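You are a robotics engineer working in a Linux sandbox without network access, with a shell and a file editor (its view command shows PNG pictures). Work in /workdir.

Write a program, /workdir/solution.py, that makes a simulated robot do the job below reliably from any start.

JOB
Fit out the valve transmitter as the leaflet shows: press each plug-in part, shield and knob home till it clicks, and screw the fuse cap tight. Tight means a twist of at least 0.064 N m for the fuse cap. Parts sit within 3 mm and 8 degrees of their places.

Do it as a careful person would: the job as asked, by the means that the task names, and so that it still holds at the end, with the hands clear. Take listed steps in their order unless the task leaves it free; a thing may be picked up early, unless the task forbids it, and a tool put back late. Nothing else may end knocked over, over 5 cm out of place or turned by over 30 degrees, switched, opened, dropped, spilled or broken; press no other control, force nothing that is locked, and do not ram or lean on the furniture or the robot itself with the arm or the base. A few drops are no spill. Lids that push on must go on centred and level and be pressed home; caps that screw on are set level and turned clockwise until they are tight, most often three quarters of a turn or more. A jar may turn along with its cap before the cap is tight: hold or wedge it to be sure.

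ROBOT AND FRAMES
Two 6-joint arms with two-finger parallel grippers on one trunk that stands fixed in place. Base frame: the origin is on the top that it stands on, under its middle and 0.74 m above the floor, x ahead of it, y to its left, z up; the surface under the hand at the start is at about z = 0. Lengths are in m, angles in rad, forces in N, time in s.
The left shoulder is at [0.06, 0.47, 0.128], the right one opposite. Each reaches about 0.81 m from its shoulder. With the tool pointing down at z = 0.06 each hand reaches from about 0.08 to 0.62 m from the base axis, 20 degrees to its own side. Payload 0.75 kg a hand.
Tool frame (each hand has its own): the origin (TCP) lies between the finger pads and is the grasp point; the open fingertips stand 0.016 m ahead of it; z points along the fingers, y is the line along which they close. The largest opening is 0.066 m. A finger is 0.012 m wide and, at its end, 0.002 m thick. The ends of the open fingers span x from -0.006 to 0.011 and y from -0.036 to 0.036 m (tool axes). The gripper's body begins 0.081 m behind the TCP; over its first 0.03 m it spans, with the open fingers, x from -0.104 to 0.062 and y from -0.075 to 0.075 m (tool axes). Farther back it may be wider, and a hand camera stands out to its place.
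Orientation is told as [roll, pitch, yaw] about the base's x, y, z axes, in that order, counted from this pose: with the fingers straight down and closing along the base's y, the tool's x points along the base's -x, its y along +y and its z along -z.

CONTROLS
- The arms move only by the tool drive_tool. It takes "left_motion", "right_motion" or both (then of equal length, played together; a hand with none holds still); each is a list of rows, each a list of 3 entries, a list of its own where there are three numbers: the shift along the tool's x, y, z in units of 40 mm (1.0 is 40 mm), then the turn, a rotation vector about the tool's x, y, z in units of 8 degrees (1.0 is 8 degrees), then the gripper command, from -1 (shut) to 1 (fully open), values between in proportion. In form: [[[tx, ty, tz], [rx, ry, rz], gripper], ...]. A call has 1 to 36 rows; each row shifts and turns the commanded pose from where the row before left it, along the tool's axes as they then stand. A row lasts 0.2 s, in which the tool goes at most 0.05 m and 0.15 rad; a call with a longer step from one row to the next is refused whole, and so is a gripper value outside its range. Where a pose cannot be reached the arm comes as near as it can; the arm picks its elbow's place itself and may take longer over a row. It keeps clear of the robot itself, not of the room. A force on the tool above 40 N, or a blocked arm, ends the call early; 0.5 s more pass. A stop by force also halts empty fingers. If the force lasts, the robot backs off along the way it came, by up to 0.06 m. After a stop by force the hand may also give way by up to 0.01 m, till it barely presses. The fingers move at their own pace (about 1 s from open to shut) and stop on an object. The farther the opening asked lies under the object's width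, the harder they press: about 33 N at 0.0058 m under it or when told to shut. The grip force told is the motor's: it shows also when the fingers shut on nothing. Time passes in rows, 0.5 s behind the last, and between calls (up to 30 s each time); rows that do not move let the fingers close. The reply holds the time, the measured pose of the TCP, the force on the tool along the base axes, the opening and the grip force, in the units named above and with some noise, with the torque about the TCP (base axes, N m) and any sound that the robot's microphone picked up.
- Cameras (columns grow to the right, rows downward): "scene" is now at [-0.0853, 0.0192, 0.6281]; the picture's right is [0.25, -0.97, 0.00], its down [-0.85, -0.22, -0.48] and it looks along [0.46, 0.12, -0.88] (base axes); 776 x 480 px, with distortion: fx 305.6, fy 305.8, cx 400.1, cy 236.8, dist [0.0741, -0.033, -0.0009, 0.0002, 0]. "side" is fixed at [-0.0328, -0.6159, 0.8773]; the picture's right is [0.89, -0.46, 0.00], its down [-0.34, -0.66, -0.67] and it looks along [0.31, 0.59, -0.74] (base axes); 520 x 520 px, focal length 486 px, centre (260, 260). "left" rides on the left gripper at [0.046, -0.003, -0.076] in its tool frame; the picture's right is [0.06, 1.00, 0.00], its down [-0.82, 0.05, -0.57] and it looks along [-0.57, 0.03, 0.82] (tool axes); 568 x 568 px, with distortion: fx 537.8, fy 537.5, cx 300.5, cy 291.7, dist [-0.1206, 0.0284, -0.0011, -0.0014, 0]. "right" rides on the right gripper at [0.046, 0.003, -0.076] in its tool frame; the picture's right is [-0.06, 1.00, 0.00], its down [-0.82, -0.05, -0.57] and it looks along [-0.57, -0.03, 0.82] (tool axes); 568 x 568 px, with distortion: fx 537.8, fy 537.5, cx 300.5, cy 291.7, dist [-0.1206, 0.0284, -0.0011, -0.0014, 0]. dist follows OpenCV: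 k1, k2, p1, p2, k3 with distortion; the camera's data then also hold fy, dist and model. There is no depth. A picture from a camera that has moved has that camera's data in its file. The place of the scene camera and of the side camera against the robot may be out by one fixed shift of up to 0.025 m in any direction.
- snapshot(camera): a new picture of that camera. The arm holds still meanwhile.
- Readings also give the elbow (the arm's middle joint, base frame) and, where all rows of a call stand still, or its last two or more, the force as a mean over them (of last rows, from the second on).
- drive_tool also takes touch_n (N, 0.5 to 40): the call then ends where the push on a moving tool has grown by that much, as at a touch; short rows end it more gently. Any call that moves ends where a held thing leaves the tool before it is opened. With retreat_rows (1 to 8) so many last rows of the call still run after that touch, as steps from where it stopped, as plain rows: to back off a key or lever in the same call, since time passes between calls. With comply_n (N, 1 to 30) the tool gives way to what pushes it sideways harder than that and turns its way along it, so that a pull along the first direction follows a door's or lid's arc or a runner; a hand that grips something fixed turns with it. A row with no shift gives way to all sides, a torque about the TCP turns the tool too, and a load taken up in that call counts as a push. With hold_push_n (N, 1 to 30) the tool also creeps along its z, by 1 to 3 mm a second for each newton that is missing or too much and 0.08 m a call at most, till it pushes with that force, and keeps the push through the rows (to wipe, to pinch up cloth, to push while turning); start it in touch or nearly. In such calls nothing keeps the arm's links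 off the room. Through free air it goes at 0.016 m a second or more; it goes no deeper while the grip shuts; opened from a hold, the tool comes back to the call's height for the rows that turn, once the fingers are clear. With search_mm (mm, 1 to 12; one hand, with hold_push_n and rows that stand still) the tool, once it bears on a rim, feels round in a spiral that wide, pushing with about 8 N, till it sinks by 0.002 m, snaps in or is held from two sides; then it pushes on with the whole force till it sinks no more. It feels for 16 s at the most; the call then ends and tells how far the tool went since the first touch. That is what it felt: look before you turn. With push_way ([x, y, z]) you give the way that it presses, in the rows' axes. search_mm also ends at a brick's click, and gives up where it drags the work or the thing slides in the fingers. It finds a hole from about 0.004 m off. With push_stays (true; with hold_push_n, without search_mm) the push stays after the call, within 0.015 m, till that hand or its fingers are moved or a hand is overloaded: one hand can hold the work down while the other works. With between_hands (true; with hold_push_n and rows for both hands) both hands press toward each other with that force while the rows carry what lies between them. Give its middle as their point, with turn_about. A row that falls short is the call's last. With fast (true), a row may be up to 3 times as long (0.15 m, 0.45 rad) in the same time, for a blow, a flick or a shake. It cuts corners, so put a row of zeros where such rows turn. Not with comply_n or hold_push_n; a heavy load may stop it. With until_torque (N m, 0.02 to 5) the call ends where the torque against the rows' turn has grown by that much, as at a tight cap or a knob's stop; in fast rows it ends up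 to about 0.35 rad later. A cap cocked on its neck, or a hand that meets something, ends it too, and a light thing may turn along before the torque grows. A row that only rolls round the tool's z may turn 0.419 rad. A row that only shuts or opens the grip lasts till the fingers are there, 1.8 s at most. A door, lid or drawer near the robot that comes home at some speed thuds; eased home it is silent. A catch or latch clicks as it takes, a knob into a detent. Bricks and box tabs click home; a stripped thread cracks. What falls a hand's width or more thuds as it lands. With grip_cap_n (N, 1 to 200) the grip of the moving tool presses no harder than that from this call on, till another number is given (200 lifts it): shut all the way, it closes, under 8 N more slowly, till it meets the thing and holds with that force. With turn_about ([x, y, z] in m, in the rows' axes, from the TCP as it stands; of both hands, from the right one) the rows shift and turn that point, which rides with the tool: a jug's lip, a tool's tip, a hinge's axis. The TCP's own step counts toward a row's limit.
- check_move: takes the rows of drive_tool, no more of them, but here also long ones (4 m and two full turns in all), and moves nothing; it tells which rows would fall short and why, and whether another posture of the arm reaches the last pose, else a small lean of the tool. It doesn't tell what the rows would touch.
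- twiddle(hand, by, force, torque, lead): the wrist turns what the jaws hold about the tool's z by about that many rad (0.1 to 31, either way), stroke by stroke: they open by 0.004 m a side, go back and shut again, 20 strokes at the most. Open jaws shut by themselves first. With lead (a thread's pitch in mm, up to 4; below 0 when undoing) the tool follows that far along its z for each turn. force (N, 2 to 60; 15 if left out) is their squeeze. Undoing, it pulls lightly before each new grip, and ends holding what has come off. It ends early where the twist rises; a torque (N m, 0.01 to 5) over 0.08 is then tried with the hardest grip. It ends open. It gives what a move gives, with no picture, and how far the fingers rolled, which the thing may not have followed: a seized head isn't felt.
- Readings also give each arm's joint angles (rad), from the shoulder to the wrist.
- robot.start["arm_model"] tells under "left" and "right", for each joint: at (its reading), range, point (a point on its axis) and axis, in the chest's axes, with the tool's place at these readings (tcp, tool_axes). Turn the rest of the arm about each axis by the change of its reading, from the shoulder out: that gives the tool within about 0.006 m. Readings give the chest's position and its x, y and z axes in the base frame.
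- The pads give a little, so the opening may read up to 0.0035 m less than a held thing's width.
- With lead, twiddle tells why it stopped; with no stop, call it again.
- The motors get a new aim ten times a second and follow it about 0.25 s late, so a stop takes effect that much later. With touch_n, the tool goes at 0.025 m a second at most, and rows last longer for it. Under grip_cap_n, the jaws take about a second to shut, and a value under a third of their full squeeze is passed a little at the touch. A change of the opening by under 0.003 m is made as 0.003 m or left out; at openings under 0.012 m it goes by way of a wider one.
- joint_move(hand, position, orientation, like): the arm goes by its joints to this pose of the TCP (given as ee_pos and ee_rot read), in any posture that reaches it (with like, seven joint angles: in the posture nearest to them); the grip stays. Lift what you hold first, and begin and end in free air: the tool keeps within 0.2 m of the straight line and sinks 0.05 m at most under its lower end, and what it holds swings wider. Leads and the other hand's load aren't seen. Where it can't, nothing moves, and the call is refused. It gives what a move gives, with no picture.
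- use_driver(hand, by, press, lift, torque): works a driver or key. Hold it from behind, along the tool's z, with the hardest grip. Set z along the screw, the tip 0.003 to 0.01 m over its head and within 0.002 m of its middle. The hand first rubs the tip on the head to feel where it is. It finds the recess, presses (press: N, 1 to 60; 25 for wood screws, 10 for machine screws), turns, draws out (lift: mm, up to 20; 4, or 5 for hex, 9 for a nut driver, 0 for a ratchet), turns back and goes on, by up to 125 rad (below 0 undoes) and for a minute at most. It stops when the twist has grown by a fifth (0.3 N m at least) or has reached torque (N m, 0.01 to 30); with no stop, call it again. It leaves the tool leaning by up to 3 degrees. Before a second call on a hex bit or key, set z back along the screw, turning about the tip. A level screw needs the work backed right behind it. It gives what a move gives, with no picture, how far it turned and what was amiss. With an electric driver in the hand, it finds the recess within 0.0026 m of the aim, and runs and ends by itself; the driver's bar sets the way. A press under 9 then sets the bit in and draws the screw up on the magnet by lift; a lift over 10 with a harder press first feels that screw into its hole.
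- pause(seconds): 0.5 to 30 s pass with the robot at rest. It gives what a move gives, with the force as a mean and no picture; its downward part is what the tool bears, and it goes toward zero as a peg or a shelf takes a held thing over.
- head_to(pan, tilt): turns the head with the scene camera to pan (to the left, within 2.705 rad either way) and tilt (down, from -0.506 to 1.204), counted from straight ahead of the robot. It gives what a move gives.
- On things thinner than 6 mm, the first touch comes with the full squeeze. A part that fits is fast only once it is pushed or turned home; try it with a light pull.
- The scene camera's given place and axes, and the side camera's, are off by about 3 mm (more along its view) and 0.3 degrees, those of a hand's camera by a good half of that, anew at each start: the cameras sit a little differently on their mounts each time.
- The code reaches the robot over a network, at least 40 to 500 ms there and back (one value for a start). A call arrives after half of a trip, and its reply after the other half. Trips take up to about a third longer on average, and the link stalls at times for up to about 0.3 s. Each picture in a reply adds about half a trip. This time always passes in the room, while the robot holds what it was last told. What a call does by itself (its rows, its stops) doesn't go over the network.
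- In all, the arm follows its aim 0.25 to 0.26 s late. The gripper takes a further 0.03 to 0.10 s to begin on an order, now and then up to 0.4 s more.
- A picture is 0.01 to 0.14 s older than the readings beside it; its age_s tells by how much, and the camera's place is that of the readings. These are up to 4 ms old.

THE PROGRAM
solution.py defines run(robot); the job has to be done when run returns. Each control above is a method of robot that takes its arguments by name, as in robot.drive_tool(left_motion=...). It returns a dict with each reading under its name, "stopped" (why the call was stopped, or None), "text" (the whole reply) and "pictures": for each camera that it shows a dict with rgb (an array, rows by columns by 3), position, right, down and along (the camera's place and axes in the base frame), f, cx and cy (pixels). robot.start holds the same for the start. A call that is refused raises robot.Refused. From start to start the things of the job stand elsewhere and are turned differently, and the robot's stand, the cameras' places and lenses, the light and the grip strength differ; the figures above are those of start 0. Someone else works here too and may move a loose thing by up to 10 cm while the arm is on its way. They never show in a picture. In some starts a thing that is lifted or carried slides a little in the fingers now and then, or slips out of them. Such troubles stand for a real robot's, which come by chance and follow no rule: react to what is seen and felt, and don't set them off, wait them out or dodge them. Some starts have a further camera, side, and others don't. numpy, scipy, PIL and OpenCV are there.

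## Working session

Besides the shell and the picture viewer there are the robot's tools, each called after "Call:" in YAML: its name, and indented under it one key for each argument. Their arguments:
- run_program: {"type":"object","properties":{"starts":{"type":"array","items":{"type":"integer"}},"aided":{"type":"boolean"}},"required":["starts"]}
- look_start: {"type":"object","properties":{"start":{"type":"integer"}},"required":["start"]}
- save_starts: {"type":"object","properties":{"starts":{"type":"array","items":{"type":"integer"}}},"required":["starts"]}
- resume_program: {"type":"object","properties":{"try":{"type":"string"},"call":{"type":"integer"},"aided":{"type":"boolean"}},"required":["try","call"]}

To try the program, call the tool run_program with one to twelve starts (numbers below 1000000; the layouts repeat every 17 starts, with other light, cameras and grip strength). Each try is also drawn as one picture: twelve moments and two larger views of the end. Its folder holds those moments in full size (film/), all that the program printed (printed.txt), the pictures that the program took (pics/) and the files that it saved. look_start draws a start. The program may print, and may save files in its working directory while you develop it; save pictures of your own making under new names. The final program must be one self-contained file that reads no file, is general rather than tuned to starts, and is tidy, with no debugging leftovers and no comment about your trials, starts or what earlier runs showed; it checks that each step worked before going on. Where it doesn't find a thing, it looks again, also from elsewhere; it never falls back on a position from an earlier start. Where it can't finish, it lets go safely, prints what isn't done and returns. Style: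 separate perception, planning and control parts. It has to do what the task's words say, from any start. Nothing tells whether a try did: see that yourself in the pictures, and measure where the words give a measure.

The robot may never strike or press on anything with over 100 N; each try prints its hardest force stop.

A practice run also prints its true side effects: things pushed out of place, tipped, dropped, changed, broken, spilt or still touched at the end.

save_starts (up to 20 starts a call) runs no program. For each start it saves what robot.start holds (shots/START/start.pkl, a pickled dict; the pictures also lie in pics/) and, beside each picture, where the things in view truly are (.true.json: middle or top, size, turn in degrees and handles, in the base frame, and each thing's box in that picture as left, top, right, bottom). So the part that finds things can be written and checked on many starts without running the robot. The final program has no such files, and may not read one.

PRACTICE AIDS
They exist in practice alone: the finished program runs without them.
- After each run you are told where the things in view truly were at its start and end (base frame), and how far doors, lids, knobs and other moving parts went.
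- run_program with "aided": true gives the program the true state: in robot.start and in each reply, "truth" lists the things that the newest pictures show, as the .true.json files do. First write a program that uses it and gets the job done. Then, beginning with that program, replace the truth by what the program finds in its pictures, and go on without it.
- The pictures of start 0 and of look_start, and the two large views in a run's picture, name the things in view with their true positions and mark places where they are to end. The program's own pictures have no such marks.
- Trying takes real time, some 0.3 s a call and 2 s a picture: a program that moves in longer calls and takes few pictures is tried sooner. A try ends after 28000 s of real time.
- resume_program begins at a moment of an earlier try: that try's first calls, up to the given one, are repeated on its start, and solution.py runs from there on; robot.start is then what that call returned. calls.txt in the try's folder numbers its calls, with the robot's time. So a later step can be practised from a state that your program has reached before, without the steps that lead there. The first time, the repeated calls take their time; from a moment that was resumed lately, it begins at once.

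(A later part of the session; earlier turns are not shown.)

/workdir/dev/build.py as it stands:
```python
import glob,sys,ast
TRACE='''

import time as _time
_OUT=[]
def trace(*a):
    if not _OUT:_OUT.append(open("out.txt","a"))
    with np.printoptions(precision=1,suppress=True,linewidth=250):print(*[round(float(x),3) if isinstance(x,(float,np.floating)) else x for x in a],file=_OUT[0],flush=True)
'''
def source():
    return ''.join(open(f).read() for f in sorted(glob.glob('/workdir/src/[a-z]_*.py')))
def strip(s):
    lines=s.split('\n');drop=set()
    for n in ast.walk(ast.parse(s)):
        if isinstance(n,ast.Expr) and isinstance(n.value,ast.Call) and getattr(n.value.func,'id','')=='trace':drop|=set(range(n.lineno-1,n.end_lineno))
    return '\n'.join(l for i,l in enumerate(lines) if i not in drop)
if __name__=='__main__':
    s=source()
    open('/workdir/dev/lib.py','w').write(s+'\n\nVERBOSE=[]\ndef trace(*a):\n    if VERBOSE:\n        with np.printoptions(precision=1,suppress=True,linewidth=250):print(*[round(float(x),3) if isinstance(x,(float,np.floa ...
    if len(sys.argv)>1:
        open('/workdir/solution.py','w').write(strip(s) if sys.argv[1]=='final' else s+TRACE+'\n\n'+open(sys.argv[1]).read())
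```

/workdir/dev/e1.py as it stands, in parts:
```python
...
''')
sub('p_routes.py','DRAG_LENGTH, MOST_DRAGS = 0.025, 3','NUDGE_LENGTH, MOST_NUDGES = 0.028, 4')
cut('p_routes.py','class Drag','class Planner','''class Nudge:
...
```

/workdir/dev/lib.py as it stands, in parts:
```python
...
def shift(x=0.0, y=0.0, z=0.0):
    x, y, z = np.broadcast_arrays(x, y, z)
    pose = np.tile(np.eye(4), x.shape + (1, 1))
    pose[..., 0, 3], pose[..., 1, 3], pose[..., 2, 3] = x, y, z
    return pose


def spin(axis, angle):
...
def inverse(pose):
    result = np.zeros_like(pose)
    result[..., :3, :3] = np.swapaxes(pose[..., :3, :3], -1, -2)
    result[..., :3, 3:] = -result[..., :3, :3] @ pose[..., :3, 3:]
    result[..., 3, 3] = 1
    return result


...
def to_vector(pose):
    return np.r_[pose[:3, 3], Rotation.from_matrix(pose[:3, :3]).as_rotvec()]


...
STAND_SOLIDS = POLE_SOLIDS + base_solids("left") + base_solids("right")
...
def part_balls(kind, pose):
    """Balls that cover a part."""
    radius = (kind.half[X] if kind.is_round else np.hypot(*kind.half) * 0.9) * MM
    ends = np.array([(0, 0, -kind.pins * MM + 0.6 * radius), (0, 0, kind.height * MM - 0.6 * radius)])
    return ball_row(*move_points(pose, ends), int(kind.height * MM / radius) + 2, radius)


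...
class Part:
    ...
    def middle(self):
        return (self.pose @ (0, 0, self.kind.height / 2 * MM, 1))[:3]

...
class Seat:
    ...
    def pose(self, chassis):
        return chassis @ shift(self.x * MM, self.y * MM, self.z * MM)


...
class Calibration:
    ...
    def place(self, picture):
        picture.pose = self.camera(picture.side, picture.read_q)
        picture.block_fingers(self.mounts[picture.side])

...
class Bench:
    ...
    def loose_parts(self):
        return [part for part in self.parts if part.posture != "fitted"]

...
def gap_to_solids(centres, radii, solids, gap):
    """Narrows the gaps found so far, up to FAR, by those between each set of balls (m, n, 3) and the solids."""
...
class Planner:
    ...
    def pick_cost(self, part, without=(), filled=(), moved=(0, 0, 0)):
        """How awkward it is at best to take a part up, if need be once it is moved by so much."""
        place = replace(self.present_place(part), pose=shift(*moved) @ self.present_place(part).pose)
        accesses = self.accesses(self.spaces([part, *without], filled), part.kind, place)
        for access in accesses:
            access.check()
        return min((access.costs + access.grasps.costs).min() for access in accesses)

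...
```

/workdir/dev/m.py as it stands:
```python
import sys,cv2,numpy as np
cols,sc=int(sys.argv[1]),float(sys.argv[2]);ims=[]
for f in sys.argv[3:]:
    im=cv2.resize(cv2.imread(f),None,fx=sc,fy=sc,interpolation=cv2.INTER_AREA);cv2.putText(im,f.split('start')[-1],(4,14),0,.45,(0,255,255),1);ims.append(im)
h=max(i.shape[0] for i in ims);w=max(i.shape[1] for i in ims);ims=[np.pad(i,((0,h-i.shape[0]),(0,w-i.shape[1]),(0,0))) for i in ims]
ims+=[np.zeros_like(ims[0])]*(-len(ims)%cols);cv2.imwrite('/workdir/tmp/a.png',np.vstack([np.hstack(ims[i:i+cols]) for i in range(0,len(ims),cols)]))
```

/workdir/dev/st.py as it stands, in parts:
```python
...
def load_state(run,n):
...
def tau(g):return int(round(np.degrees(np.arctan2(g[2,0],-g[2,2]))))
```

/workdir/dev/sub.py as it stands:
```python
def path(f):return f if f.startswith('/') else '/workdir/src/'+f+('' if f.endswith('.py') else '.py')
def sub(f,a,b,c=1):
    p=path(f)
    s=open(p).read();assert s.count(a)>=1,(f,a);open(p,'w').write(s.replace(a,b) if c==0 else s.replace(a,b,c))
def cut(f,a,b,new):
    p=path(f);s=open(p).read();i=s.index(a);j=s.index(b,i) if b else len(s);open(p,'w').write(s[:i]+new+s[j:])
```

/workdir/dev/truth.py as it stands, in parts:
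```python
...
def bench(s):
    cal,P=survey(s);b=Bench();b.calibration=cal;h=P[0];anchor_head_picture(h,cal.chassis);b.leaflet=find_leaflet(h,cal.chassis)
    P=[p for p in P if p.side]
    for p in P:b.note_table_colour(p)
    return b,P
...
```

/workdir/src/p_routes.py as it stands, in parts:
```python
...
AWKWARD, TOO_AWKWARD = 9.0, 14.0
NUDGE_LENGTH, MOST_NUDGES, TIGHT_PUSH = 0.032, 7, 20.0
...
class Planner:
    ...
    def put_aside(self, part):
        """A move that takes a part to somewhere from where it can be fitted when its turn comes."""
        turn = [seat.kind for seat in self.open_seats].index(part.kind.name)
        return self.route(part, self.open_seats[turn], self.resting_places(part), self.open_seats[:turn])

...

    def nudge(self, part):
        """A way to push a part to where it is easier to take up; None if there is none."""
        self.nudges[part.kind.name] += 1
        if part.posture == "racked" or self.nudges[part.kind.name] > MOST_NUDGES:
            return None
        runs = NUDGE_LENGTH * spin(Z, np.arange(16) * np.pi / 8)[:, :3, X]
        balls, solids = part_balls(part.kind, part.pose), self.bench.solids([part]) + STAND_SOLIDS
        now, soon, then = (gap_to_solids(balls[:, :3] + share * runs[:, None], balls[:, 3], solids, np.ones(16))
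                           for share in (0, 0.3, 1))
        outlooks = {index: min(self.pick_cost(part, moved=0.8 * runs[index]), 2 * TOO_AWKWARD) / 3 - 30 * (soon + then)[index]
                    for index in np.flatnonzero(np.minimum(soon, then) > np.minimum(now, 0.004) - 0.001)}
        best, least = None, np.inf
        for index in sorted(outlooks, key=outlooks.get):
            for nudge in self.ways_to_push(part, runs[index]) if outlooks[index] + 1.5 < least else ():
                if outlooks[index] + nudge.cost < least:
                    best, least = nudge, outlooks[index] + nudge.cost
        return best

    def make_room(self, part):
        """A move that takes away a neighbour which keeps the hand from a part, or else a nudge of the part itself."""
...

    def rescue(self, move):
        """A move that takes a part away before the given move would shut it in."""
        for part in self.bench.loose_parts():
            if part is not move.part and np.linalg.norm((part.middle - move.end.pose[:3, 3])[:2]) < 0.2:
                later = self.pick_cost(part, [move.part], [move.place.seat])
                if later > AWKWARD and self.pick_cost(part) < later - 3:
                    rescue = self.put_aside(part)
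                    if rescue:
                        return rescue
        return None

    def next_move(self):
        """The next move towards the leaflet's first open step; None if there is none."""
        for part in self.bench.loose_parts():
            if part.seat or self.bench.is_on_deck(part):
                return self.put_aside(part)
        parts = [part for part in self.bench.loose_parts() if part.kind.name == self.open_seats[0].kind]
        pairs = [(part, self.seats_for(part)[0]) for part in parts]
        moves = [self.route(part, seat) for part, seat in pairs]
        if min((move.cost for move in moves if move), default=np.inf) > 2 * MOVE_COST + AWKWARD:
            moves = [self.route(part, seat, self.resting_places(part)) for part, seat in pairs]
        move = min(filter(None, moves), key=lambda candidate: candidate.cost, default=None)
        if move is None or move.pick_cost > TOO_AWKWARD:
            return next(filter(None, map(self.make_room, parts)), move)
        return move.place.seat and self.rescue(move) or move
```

```bash
cd /workdir && cat dev/st.py; cat dev/t53.py; ls runs/042_start112/*.jpg | tail -22 | tr '\n' ' '; cat src/o_grasps.py
```

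```text
from lib import *
import lib,pickle,sys,time
import pics
np.set_printoptions(precision=3,suppress=True,linewidth=200)
def load_state(run,n):
    d=pickle.load(open(f'/workdir/runs/{run}/state{n}.pkl','rb'))
    b=Bench();b.calibration=Calibration(d['mounts'],d['first']);b.calibration.adopt(d['numbers']);b.leaflet=d['leaflet'];b.surveyed=True;b.table_colours=d['table']
    b.parts=[Part(KINDS[p[0]],*p[1:]) for p in d['parts']]
    pl=Planner(b);O=pl.open_seats
    for p in b.parts:
        if p.posture=='fitted':
            p.seat=min((s for s in O if s.kind==p.kind.name),key=lambda s:np.linalg.norm((s.pose(b.chassis)-p.pose)[:3,3]));O.remove(p.seat)
    return b,pl,d
def tau(g):return int(round(np.degrees(np.arctan2(g[2,0],-g[2,2]))))
from st import *
b,pl,d=load_state(sys.argv[1],int(sys.argv[2]))
if len(sys.argv)>3:
    p=min(b.loose_parts(),key=lambda p:np.linalg.norm(p.middle[:2]*1e3-np.array(sys.argv[3:5],float)))
    for o in b.loose_parts():
        if o is not p and o.kind is p.kind:b.parts.remove(o)
for _ in range(3):
    t0=time.time();m=pl.next_move()
    if isinstance(m,Nudge):
        q=b.calibration.kinematics[m.side].joints(m.tool);sp=pl.spaces()[SIDES.index(m.side)]
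        print('NUDGE',(m.run*1e3).round(),m.opening,round(m.cost,1),m.tool[:3].round(3).tolist(),q,sp.guard_gap(q[None])*1e3,sp.clearance(q[None],m.opening)*1e3,round(time.time()-t0));m.part.pose=shift(*.75*m.run)@m.part.pose
    else:
        print(m and (m.part.kind.name,m.part.middle,tau(m.grasp),m.place.posture,m.cost,m.pick_cost),round(time.time()-t0));break
runs/042_start112/o0400_seated.jpg runs/042_start112/o0403_pre.jpg runs/042_start112/o0411_ref.jpg runs/042_start112/o0413_held.jpg runs/042_start112/o0416_held.jpg runs/042_start112/o0436_pre.jpg runs/042_start112/o0444_ref.jpg runs/042_start112/o0446_held.jpg runs/042_start112/o0448_held.jpg runs/042_start112/o0458_pre.jpg runs/042_start112/o0466_ref.jpg runs/042_start112/o0468_held.jpg runs/042_start112/o0471_held.jpg runs/042_start112/o0473_held.jpg runs/042_start112/o0565_examine.jpg runs/042_start112/o0567_examine.jpg runs/042_start112/o0579_examine.jpg runs/042_start112/o0589_examine.jpg runs/042_start112/o0628_examine.jpg runs/042_start112/o0705_examine.jpg runs/042_start112/o0707_examine.jpg runs/042_start112/o0710_examine.jpg 

# ======================================================================
# Planning: how to hold a part
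# ======================================================================

FINGER_CORNERS = np.array([(x, 0, z) for z, least, most, _ in FINGER for x in (least, most)])
LEAST_GAP = 0.0008
LEAST_RISE = 0.036
# How a fingertip may be set beside a part, least and most: its height as a share of the part's, the gap between them,
# how far it is off the line of the push, and the tool's turn, roll and tilt.
TOUCH_RANGE = np.array([(0.3, 0.002, -0.3, -np.pi, -0.7, -1.0), (0.85, 0.008, 0.3, np.pi, 0.7, 1.0)])


def pad_points(step=0.001, border=0.0015):
    """Points on the part of a finger's face that can be relied on to hold."""
    heights = np.arange(FINGER[0, 0] - border, -0.012, -step)
    least, most = (np.interp(-heights, -FINGER[:, 0], FINGER[:, column]) for column in (1, 2))
    return np.array([(x, 0, z) for z, a, b in zip(heights, least, most) for x in np.arange(a + border, b - border, step)])


PAD = pad_points()


@dataclass
class Grasps:
    """Ways to hold a kind of part: tool poses in its frame, the width held and how badly each one holds."""
    poses: np.ndarray
    widths: np.ndarray
    costs: np.ndarray
    press_costs: np.ndarray     # how badly it suits pressing the part home


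def hold_costs(kind, across, poses):
    """How badly the pads hold in each tool pose, and how far they are off the axis; across is the half width there."""
    bottom, top, _ = HOLDS[kind.name]
    pads = move_points(poses, PAD) / MM
    touch = (np.abs(pads[..., X]) < (1.0 if kind.is_round else across - 1)) & (pads[..., Z] > bottom) & (pads[..., Z] < top)
    count = touch.sum(1) + 1e-9
    centre = (pads * touch[..., None]).sum(1) / count[:, None]
    lever = (np.linalg.norm(pads - centre[:, None], axis=2) * touch).sum(1) / count
    costs = 6 / np.clip(lever, 0.1, 4.5) + 0.02 * np.abs(centre[:, Z] - 0.6 * kind.height)
    return np.where(lever > 1.2, costs, np.inf), np.abs(centre[:, X])


@functools.cache
def grasps_of(name):
    """For each tilt of the tool and each height on the part, the best hold, and the best that spares a table under it."""
    kind, rows = KINDS[name], []
    heights = np.arange(-12, kind.height + 14, max(2.5, kind.height / 10))
    x, z = np.meshgrid(np.arange(-18, 18.1), heights)
    for way, width in enumerate(HOLDS[name][2][:1 if kind.half[X] == kind.half[Y] else 2]):
        for tilt in np.arange(-145, 146, 5) * DEG:
            poses = shift(x.ravel() * MM, 0, z.ravel() * MM) @ spin(Y, tilt) @ FINGERS_DOWN
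            costs, off_axis = hold_costs(kind, kind.half[way], poses)
            for ledge in part_solids(kind, np.eye(4))[1:]:
                costs[ledge.distance(move_points(poses, FINGER_CORNERS + (0, width / 2 * MM, 0))).min(1) < 0.004] = np.inf
            merits = (costs + 0.25 * off_axis).reshape(x.shape)
            beyond = (-np.sign(tilt + 1e-9) * move_points(poses, FINGER_CORNERS)[..., X] / MM).max(1)
            sparing = np.where(beyond.reshape(x.shape) < kind.half[way] - 1.5, merits, np.inf)
            chosen = {row * x.shape[1] + table[row].argmin() for table in (merits, sparing)
                      for row in range(len(heights)) if table[row].min() < 5.5}
            rows += [(spin(Z, way * np.pi / 2) @ poses[i], width * MM, costs[i] + 0.1 * off_axis[i],
                      0.15 * off_axis[i] + 0.3 * (tilt / (60 * DEG)) ** 2) for i in sorted(chosen)]
    return Grasps(*(np.array(column) for column in zip(*rows)))


def fingertip_poses():
    """Tool poses, tilted by various amounts, with the lowest edge of the fingertips at the origin; and the tilts."""
    tilts = np.arange(-50, 51, 10) * DEG
    poses = spin(Y, tilts) @ FINGERS_DOWN
    tips = np.array([(0, 0, FINGER[0, 0]), (FINGER[0, 2], 0, FINGER[0, 0])])
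    touching = np.where(tilts[:, None] == 0, tips.mean(0), tips[move_points(poses, tips)[..., Z].argmin(1)])
    return poses @ shift(*-touching.T), tilts


def presses_of(kind):
    """Ways to set the fingertips on top of a part in its seat."""
    height, opening = PRESSES[kind.name]
    poses, tilts = fingertip_poses()
    return Grasps(shift(z=height * MM) @ poses, np.full(len(tilts), opening * MM), 2 * tilts ** 2, 2 * tilts ** 2)


def touches_of(part, run, choices, aside):
    """Tool poses with a fingertip beside a part that is to be pushed; aside is which open finger it is, 0 for shut ones."""
    height, gap, askew, turn, roll, tilt = choices.T
    ways = spin(Z, askew)[:, :3, :3] @ unit(run)
    spots = part.middle * (1, 1, 0) + 2 * part.middle[Z] * height[:, None] * UP - 0.08 * ways
    for _ in range(8):
        spots += ways * (np.min([solid.distance(spots) for solid in part.solids()], axis=0) - gap)[:, None]
    tip = shift(FINGER[0, 1:3].mean(), aside * (FULL_OPENING + FINGER[0, 3]) / 2, FINGER[0, 0])
    return shift(*spots.T) @ spin(Z, turn) @ spin(X, roll) @ spin(Y, tilt) @ FINGERS_DOWN @ inverse(tip)


def setback_costs(side, tools, setbacks):
    """What speaks against tool poses that are like those at which something went wrong."""
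    unlike = [np.linalg.norm((tools - tool)[:, :3] * (3, 3, 3, 25), axis=(1, 2)) for its_side, tool in setbacks if its_side == side]
    return 5 * np.exp(-np.square(unlike)).sum(0)


def like_turns(kind, finely=False):
    """The turns about its axis that leave a part looking the same."""
    count = (48 if finely else 24) if kind.is_round else 4 if kind.half[X] == kind.half[Y] else 2
    return spin(Z, np.arange(count) * 2 * np.pi / count)


@dataclass(eq=False)
class Place:
    """Somewhere that a part is, or may be put."""
    pose: np.ndarray
    posture: str
    lift: float = 0.0           # how far the part has to rise to be free
    lowest: float = -1.0        # the least height on the part that the fingers may reach down to
    cost: float = 0.0
    slant: float = 0.1          # how far from level the fingers may close
    seat: Seat = None


@dataclass
class Stance:
    """An arm at a part: the part's pose, turned about its axis to suit, and how to come and go."""
    pose: np.ndarray
    opening: float
    rise: float
    way: np.ndarray     # the shift for each unit of height: straight up, unless that leads too near the arm's foot

    def raised(self, tool, height=None):
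        return shift(*self.way * (self.rise if height is None else height)) @ tool


class Access:
    """For each grasp, what it costs one arm to be at a part in some place; hopeful until `check` is called."""

    def __init__(self, space, kind, place, grasps, setbacks=()):
        self.space, self.grasps, self.checked = space, grasps, False
        self.turned = place.pose @ like_turns(kind, place.posture == "lying")
        closing, pointing = (grasps.poses[:, :3, axis] @ self.turned[:, Z, :3].T for axis in (Y, Z))
        corners = move_points(grasps.poses, FINGER_CORNERS)
        usable = (np.abs(closing) < place.slant) & (pointing < 0.05) & (corners[..., Z].min(1) > place.lowest)[:, None]
        self.grasp, self.turn = np.nonzero(usable)
        tools = self.turned[self.turn] @ grasps.poses[self.grasp]
        top = max(solid.pose[Z, 3] + solid.extent[Z] for solid in part_solids(kind, place.pose))
        tips = move_points(tools, FINGER_CORNERS[:6])[..., Z].min(1, initial=np.inf)
        self.rises = np.maximum(top - tips + 0.012, max(place.lift + 0.016, LEAST_RISE))
        outward, level = (tools[:, :3, 3] - SHOULDER[space.side]) * (1, 1, 0), unit(np.cross(tools[:, :3, Y], UP))
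        lean = np.clip((0.17 - np.linalg.norm(outward, axis=1)) / 0.05, 0, 0.8) * (level * unit(outward)).sum(1)
        self.ways = UP + lean[:, None] * level
        self.q = space.kinematics.joints(tools)
        above = space.kinematics.joints(shift(*self.ways.T * self.rises) @ tools)
        room = np.minimum(space.joint_room(self.q), space.joint_room(above))
        if lean.any():
            room = np.minimum(room, 12 * np.minimum(space.guard_gap(above), space.guard_gap((self.q + above) / 2)))
        q = np.nan_to_num(self.q, nan=1.0)
        costs = 0.1 / np.maximum(room, 1e-3) + 8 * closing[usable] ** 2 + 0.15 * q[:, 3] ** 2 + 0.03 * q[:, 5] ** 2
        costs += 0.3 / np.maximum(q[:, 2] - 0.2, 0.05) ** 2 + setback_costs(space.side, tools, setbacks)
        self.choices = np.where(room > 0.025, costs, np.inf)
        self.openings = np.zeros(len(costs))
        self.costs = self.least(self.choices + 0.6)

    def least(self, choices):
        costs = np.full(len(self.grasps.costs), np.inf)
        np.minimum.at(costs, self.grasp, choices)
        return costs

    def check(self, wanted=None):
        """Takes in how near the hand comes to other things; grasps that are not wanted are given up."""
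        left = np.isfinite(self.choices) & (True if wanted is None else wanted[self.grasp])
        tightness = np.full(len(left), np.inf)
        widths = self.grasps.widths[self.grasp]
        for width, (spare, penalty) in itertools.product(np.unique(widths), ((0.016, 0), (0.008, 1), (0.005, 3))):
            index = np.flatnonzero(left & (widths == width))
            gap, tip_gap = self.space.gaps(self.q[index], width + spare)
            cost = np.where((gap > LEAST_GAP) & (tip_gap > LEAST_GAP), penalty + 0.008 / np.maximum(gap, 1e-4), np.inf)
            self.openings[index[cost < tightness[index]]] = width + spare
            tightness[index] = np.minimum(tightness[index], cost)
            left[index] = (cost > penalty + 2.5) & (gap > -0.006) & (tip_gap > -0.003)
        self.choices = self.choices + tightness
        self.costs, self.checked = self.least(self.choices), True

    def stance(self, grasp):
        best = np.where(self.grasp == grasp, self.choices, np.inf).argmin()
        return Stance(self.turned[self.turn[best]], self.openings[best], self.rises[best], self.ways[best])
```

```bash
cd /workdir/dev && export OMP_NUM_THREADS=1 OPENBLAS_NUM_THREADS=1 && cat > t71.py <<'E'
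from st import *
for run in ('042_start112','035_start27'):
  b,pl,d=load_state(run,0)
  print(run,'leaflet',to_vector(inverse(b.chassis)@b.leaflet)*1e3)
  for p in b.loose_parts():
    if p.middle[0]>0.43 and abs(p.middle[1])<0.21:
        turn=[s.kind for s in pl.open_seats].index(p.kind.name)
        print(p.kind.name,(p.middle*1e3).round(),p.pose[:3,2].round(2),p.certainty,'now',pl.pick_cost(p),[round(pl.pick_cost(p,[],pl.open_seats[:k]),1) for k in (1,2,3,5)])
E
python t71.py; cd ..; python dev/m.py 3 0.7 runs/042_start112/o0565_examine.jpg runs/042_start112/o0579_examine.jpg runs/042_start112/o0705_examine.jpg
```

```text
042_start112 leaflet [  177.125    77.905   -46.02     -8.758 -1043.664   -14.048]
shield [ 499. -191.   15.] [-0.75 -0.66 -0.01] 0.0 now 2.240002452617158 [np.float64(2.3), np.float64(2.3), np.float64(2.3), np.float64(2.3)]
small valve [475. -26.  10.] [-0.46 -0.89 -0.01] 0.34098308123661886 now inf [np.float64(inf), np.float64(inf), np.float64(inf), np.float64(inf)]
035_start27 leaflet [  177.259    78.223   -45.69     -8.524 -1046.758   -14.632]
shield [ 499. -190.   15.] [0.75 0.66 0.01] 0.0 now 2.2958890720169585 [np.float64(2.3), np.float64(2.3), np.float64(2.3), np.float64(2.3)]
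small valve [476. -25.  10.] [-0.46 -0.89 -0.  ] 0.2860955585659153 now 14.387381467804053 [np.float64(14.4), np.float64(inf), np.float64(inf), np.float64(inf)]
small valve [ 614. -209.   10.] [0.36 0.93 0.  ] 0.5170758811458268 now 2.4312886427791502 [np.float64(2.4), np.float64(2.4), np.float64(2.4), np.float64(2.4)]
```

View /workdir/tmp/a.png

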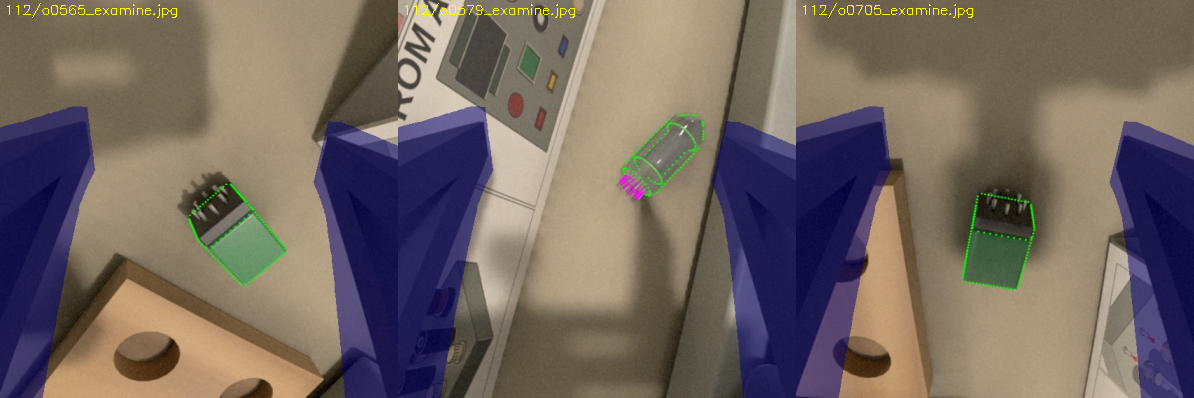

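```bash
cd /workdir && cat > tmp/e.py <<'E'
import sys;sys.path.insert(0,'dev')
from sub import *
P='p_routes.py'
cut(P,'    def nudge(self, part):','        best, least = None, np.inf','''    def outlook(self, part, run):
        """How badly a part is placed for taking it up after a push, or after a few more that go the same way."""
        balls, solids = part_balls(part.kind, part.pose), self.bench.solids([part]) + STAND_SOLIDS
        shares = np.array([0, 0.3, 1, 1.5, 2, 2.5, 3, 3.5, 4])
        gaps = gap_to_solids(balls[:, :3] + shares[:, None, None] * run, balls[:, 3], solids, np.ones(len(shares)))
        free = shares[np.minimum.accumulate(gaps) > min(gaps[0], 0.004) - 0.001].max()
        awkward = 2 * TOO_AWKWARD
        for pushes in range(1, int(free) + 1):
            if awkward > AWKWARD + 3 * pushes:
                awkward = min(awkward, self.pick_cost(part, moved=0.8 * pushes * run) + 4 * (pushes - 1))
        return awkward / 3 - 30 * gaps[1:3].sum() if free >= 1 else np.inf

    def nudge(self, part):
        """A way to push a part to where it is easier to take up; None if there is none."""
        self.nudges[part.kind.name] += 1
        if part.posture == "racked" or self.nudges[part.kind.name] > MOST_NUDGES:
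            return None
        runs = NUDGE_LENGTH * spin(Z, np.arange(16) * np.pi / 8)[:, :3, X]
        outlooks = [self.outlook(part, run) for run in runs]
''')
sub(P,"for index in sorted(outlooks, key=outlooks.get):","for index in np.argsort(outlooks):")
cut(P,'    def rescue(self, move):','    def next_move','''    def rescue(self, move):
        """A move that gets a part away before the given move would shut it in."""
        loose = self.bench.loose_parts()
        for part in loose:
            if part is not move.part and np.linalg.norm((part.middle - move.end.pose[:3, 3])[:2]) < 0.2:
                later = self.pick_cost(part, loose, [move.place.seat])
                if later > AWKWARD and self.pick_cost(part, loose) <= later - 3:
                    rescue = self.make_room(part) or self.put_aside(part)
                    if rescue:
                        return rescue
        return None

''')
E
python tmp/e.py && export OMP_NUM_THREADS=1 OPENBLAS_NUM_THREADS=1 && python dev/build.py dev/job.py && cd dev && cat > t72.py <<'E'
from st import *
b,pl,d=load_state(sys.argv[1],int(sys.argv[2]))
for _ in range(int(sys.argv[3])):
    t0=time.time();m=pl.next_move()
    if m is None:print('none');break
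    if isinstance(m,Nudge):
        print('NUDGE',m.part.kind.name,m.side,(m.run*1e3).round(),m.opening,round(m.cost,1),round(time.time()-t0),flush=True);m.part.pose=shift(*.75*m.run)@m.part.pose
    else:
        print(m.part.kind.name,(m.part.middle*1e3).round(),m.side,tau(m.grasp),m.place.posture,round(m.cost,1),round(m.pick_cost,1),round(time.time()-t0),flush=True)
        m.part.pose,m.part.posture,m.part.seat=m.end.pose,m.place.posture,m.place.seat
        if m.place.seat:pl.open_seats.remove(m.place.seat)
E
(python t72.py 042_start112 7 5 > ../tmp/a1.txt 2>&1 &); timeout 500 python t72.py 042_start112 0 8; sleep 20; echo; cat ../tmp/a1.txt
```

```text
NUDGE small valve right [ 12. -30.   0.] 0.0 1.8 23
coil [343. 496.  14.] left -55 fitted 10.8 2.1 8
small valve [484. -48.  10.] right 75 lying 26.2 6.6 11
output valve [513. 481.  16.] left -65 fitted 11.5 2.5 3
output valve [136. 191.  16.] left -110 lying 21.1 2.3 4
output valve [390. 472.  18.] left 40 fitted 10.6 2.5 1
cooler [130. -25.   9.] right -30 fitted 11.8 3.1 9
cooler [146. 367.   9.] left 30 fitted 11.8 2.8 3

none
```

```bash
cd /workdir/dev && cat t25.py; export OMP_NUM_THREADS=1 OPENBLAS_NUM_THREADS=1; mkdir -p ../tmp/sim && cp lib.py ../tmp/sim/; (nohup python t25.py 0 1 2 3 4 5 6 7 8 9 10 11 12 13 14 15 16 > ../tmp/sim.txt 2>&1 &) ; cd ..; awk '/^STEP 4/,/^STEP 5/' runs/042_start103/out.txt | grep -v "settle\|travel\|track" | sed 's/  */ /g' | cut -c1-130 | head -64
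```

```text
from truth import *
import sys,time,copy,os,lib
np.set_printoptions(precision=3,suppress=True,linewidth=200)
lib.trace=lambda *a:None
def load(s):
    f=f'/workdir/tmp/b{s}.pkl'
    if not os.path.exists(f):
        b,P=bench(s);c=b.calibration;pickle.dump((c.given_mounts,c.first_chassis,c.numbers,b.leaflet),open(f,'wb'))
    m,first,numbers,leaflet=pickle.load(open(f,'rb'));b=Bench();b.calibration=Calibration(m,first);b.calibration.adopt(numbers);b.leaflet=leaflet;b.surveyed=True
    b.parts=[Part(KINDS[p[0]],*p[1:]) for p in pickle.load(open(f'/workdir/tmp/f{s}.pkl','rb'))]
    return b
def tau(g):return int(round(np.degrees(np.arctan2(g[2,0],-g[2,2]))))
def sim(s,upto=19):
    b=load(s);pl=Planner(b);seats=pl.open_seats;t0=time.time();line=[];n=0;tries=0
    while len(seats)>19-upto:
        m=pl.next_move();tries+=1
        if m is None or tries>7:
            ps=[p for p in b.loose_parts() if p.kind.name==seats[0].kind]
            line.append('\n   FAIL %s %s\n  '%(seats[0].kind,[((p.middle*1e3).round().tolist(),((p.middle-b.chassis[:3,3])*1e3).round().tolist()[:2],int(np.degrees(np.arctan2(p.pose[1,2],p.pose[0,2]))),round(pl.pick_cost(p),1)) for p in ps]))
            if ps:ps[0].pose,ps[0].posture,ps[0].seat=seats[0].pose(b.chassis),'fitted',seats[0]
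            seats.pop(0);tries=0;continue
        n+=1
        if isinstance(m,Nudge):line.append('DRAG '+m.part.kind.name+str((m.run*1e3).round())+str(((m.tool@(0,0,.016,1))[:3]*1e3).round())+str((m.opening,round(m.cost,1))));m.part.pose=shift(*m.run*.6)@m.part.pose;continue
        if not m.place.seat or m.cost>16:line.append('%s%s:%s%d%s(%.0f)'%('' if m.part.kind.name==seats[0].kind else '*',''.join(w[:3] for w in m.part.kind.name.split()),m.side[0],tau(m.grasp),'' if m.place.seat else '>'+m.place.posture[:4],m.cost))
        m.part.pose,m.part.posture,m.part.seat=m.end.pose,m.place.posture,m.place.seat
        if m.place.seat:seats.remove(m.place.seat);tries=0
    print(s,n,'%.0fs'%(time.time()-t0),' '.join(line),flush=True);return b,pl
if __name__=='__main__':
    for s in map(int,sys.argv[1:]):sim(s)
STEP 4 cooler #281 clicks 0
MOVE #281 t=679.2 cooler upside down [227. 386.5 9. ] left tau -140 [-8. 0. 0.5] -> lying [456.3 379.6 13. ] cost 23.179 41.8 41.8
 before grasp 0.727 1.105 [ 2.9 -2.6 -0.1 -0.9 4.2 -0. ]
 TRUE pre #283 [ 6.2 -3.2 -0.2] (0, -84.0) 179.588
 shut 24.7 25.8 [-1.3 -0.2 -0.2] [-1.3 -0.3 -0.2]
 in hand 0.594 [-0.1 0.1 -0.1 -0.5 -0.2 0. ]
 in hand 0.594 [-0.1 0.1 -0.1 -0.5 -0.2 0. ]
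 TRUE ref #292 [ 6.1 -2.4 -0.2] (0, -84.0) 179.595
 slide 0.0 [0. 0.] 0.463 0.463 0.463 down [-0.6 0.8]
 in hand 0.663 [ 0. -0. 0. 0. -0. -0.]
 TRUE held #294 [ 5.5 -2.6 0.3] (0, -84.0) 179.864
 slide 0.0 [0. 0.] 0.309 0.309 0.345 down [0.8 0.6]
 in hand 0.63 [-0.1 -0. -0.1 0.2 -1.1 -0. ]
 TRUE held #296 [ 6.8 -2.3 -0.7] (91, 150.0) 89.882
 let go
MOVE #303 t=732.2 cooler lying [452.4 372. 13. ] left tau 60 [10. 0. 18.] -> fitted [398.3 9.7 144.5] cost 11.699 41.8 41.8 cpu 15
 before grasp 0.558 0.525 [-0.1 -0.2 -1.9 1.5 1.3 0. ]
 TRUE pre #307 [ 4.5 -3.5 0.1] (90, 150.0) 89.928
 shut 24.7 25.8 [ 0.2 -0.3 1.1] [ 0.4 -0.2 1.5]
 in hand 0.512 [ 0.2 0. 0.2 1.4 2. -0. ]
 in hand 0.518 [ 0.4 0. -0. 1. 2. 0. ]
 TRUE ref #315 [ 5. -4.3 -0.3] (90, 150.0) 89.816
 slide 0.0 [0. 0.] 0.372 0.372 0.372 down [0.5 0.9]
 in hand 0.529 [-0.1 0. -0.1 -0.4 2. -0. ]
 TRUE held #317 [ 4.8 -4.2 -0.2] (90, 150.0) 89.471
 slide 0.0 [0. 0.] 0.396 0.396 0.396 down [-0.9 0.5]
 in hand 0.534 [ 0.1 -0. 0.1 -0.1 1.6 0. ]
 TRUE held #319 [ 6.7 -1.6 0.3] (179, 176.0) 0.128
 chassis [-0.3 0.2] 0.715 191
 hover [-0.1 -0.2 12.7 -2.2 0.7 -1.5]
 sink 0 [-0.6 -0.9 8.5 1.1 4.1 5.9] [-1.9 0.6 -0.6]
 sink 0 [-0.8 -0.1 8.5 -1.8 7.6 -1.2] [-1.1 -0.6 0.9]
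 OUTCOME blocked [398.3 9.7 144.5]
 slide 0.0 [0. 0.] 0.454 0.454 0.454 down [-0.9 0.5]
 in hand 0.532 [-0.3 0. -0.1 -0. 14.7 -0. ]
 TRUE held #327 [ 6.1 -1.4 0.6] (179, 176.0) 0.87
 chassis [-0.4 0.3] 0.687 190
 hover [ 0. 0.5 12.8 0.8 1.4 -2.9]
 sink 0 [-0.9 -0.2 8.8 3.9 8. 3.3] [ 2.6 -1.3 1.2]
 sink 0 [-1.3 -0.7 8.8 -1.1 8.5 4.8] [1.5 0.1 1.6]
 OUTCOME blocked [398.3 9.7 144.5]
 slide 0.0 [0. 0.] 0.445 0.445 0.45 down [-0.9 0.5]
 in hand 0.51 [-0.1 -0.1 -0. -1. 5.5 0. ]
 TRUE held #335 [ 6.2 -0.8 0.4] (179, 177.0) 0.347
 chassis [-0.4 -0. ] 0.741 187
 hover [ 0. 0.1 12.1 4.3 0.4 2.7]
 sink 0 [-0.3 -0.4 8.6 -1. 4.5 4.5] [ 0. -1. 1.4]
 sink 0 [-0.3 0.4 8.6 -2.8 5.8 0.9] [-4.4 1.9 -0.8]
 OUTCOME blocked [398.3 9.7 144.5]
 slide 0.0 [0. 0.] 0.454 0.454 0.456 down [-0.9 0.5]
 in hand 0.506 [-0.2 0. -0.2 -0.4 5.8 -0. ]
 TRUE held #343 [ 6. -0.6 0.5] (178, 177.0) 0.255
 chassis [-0.1 0. ] 0.723 190
 hover [ 0.3 0.7 11.4 4.1 1.8 -0.9]
 sink 0 [ 0. -0. 8.5 -0.9 2.7 -1.7] [-1.5 0.4 -1.3]
 sink 0 [-0.9 -0.3 8.2 -2.8 8.2 3.4] [-1.7 0.1 0.7]
 OUTCOME blocked [398.3 9.7 144.5]
 slide 0.0 [0. 0.] 0.453 0.453 0.46 down [-0.8 0.5]
 in hand 0.516 [-0.1 -0. -0.1 -0.8 3.7 0. ]
 TRUE held #351 [ 6.5 -0.9 1.3] (178, 177.0) 0.408
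 chassis [-0.2 0.4] 0.696 206
 hover [ 0.8 0.1 12.6 -0.1 0.6 1.2]
 sink 0 [-0.4 -0.7 8.3 -1.2 6.4 -1.9] [ 2.1 -1.7 1.5]
 sink 0 [-0.8 -0.9 8.2 -4.3 6.8 -0.8] [ 0.4 -1.2 0.4]
```

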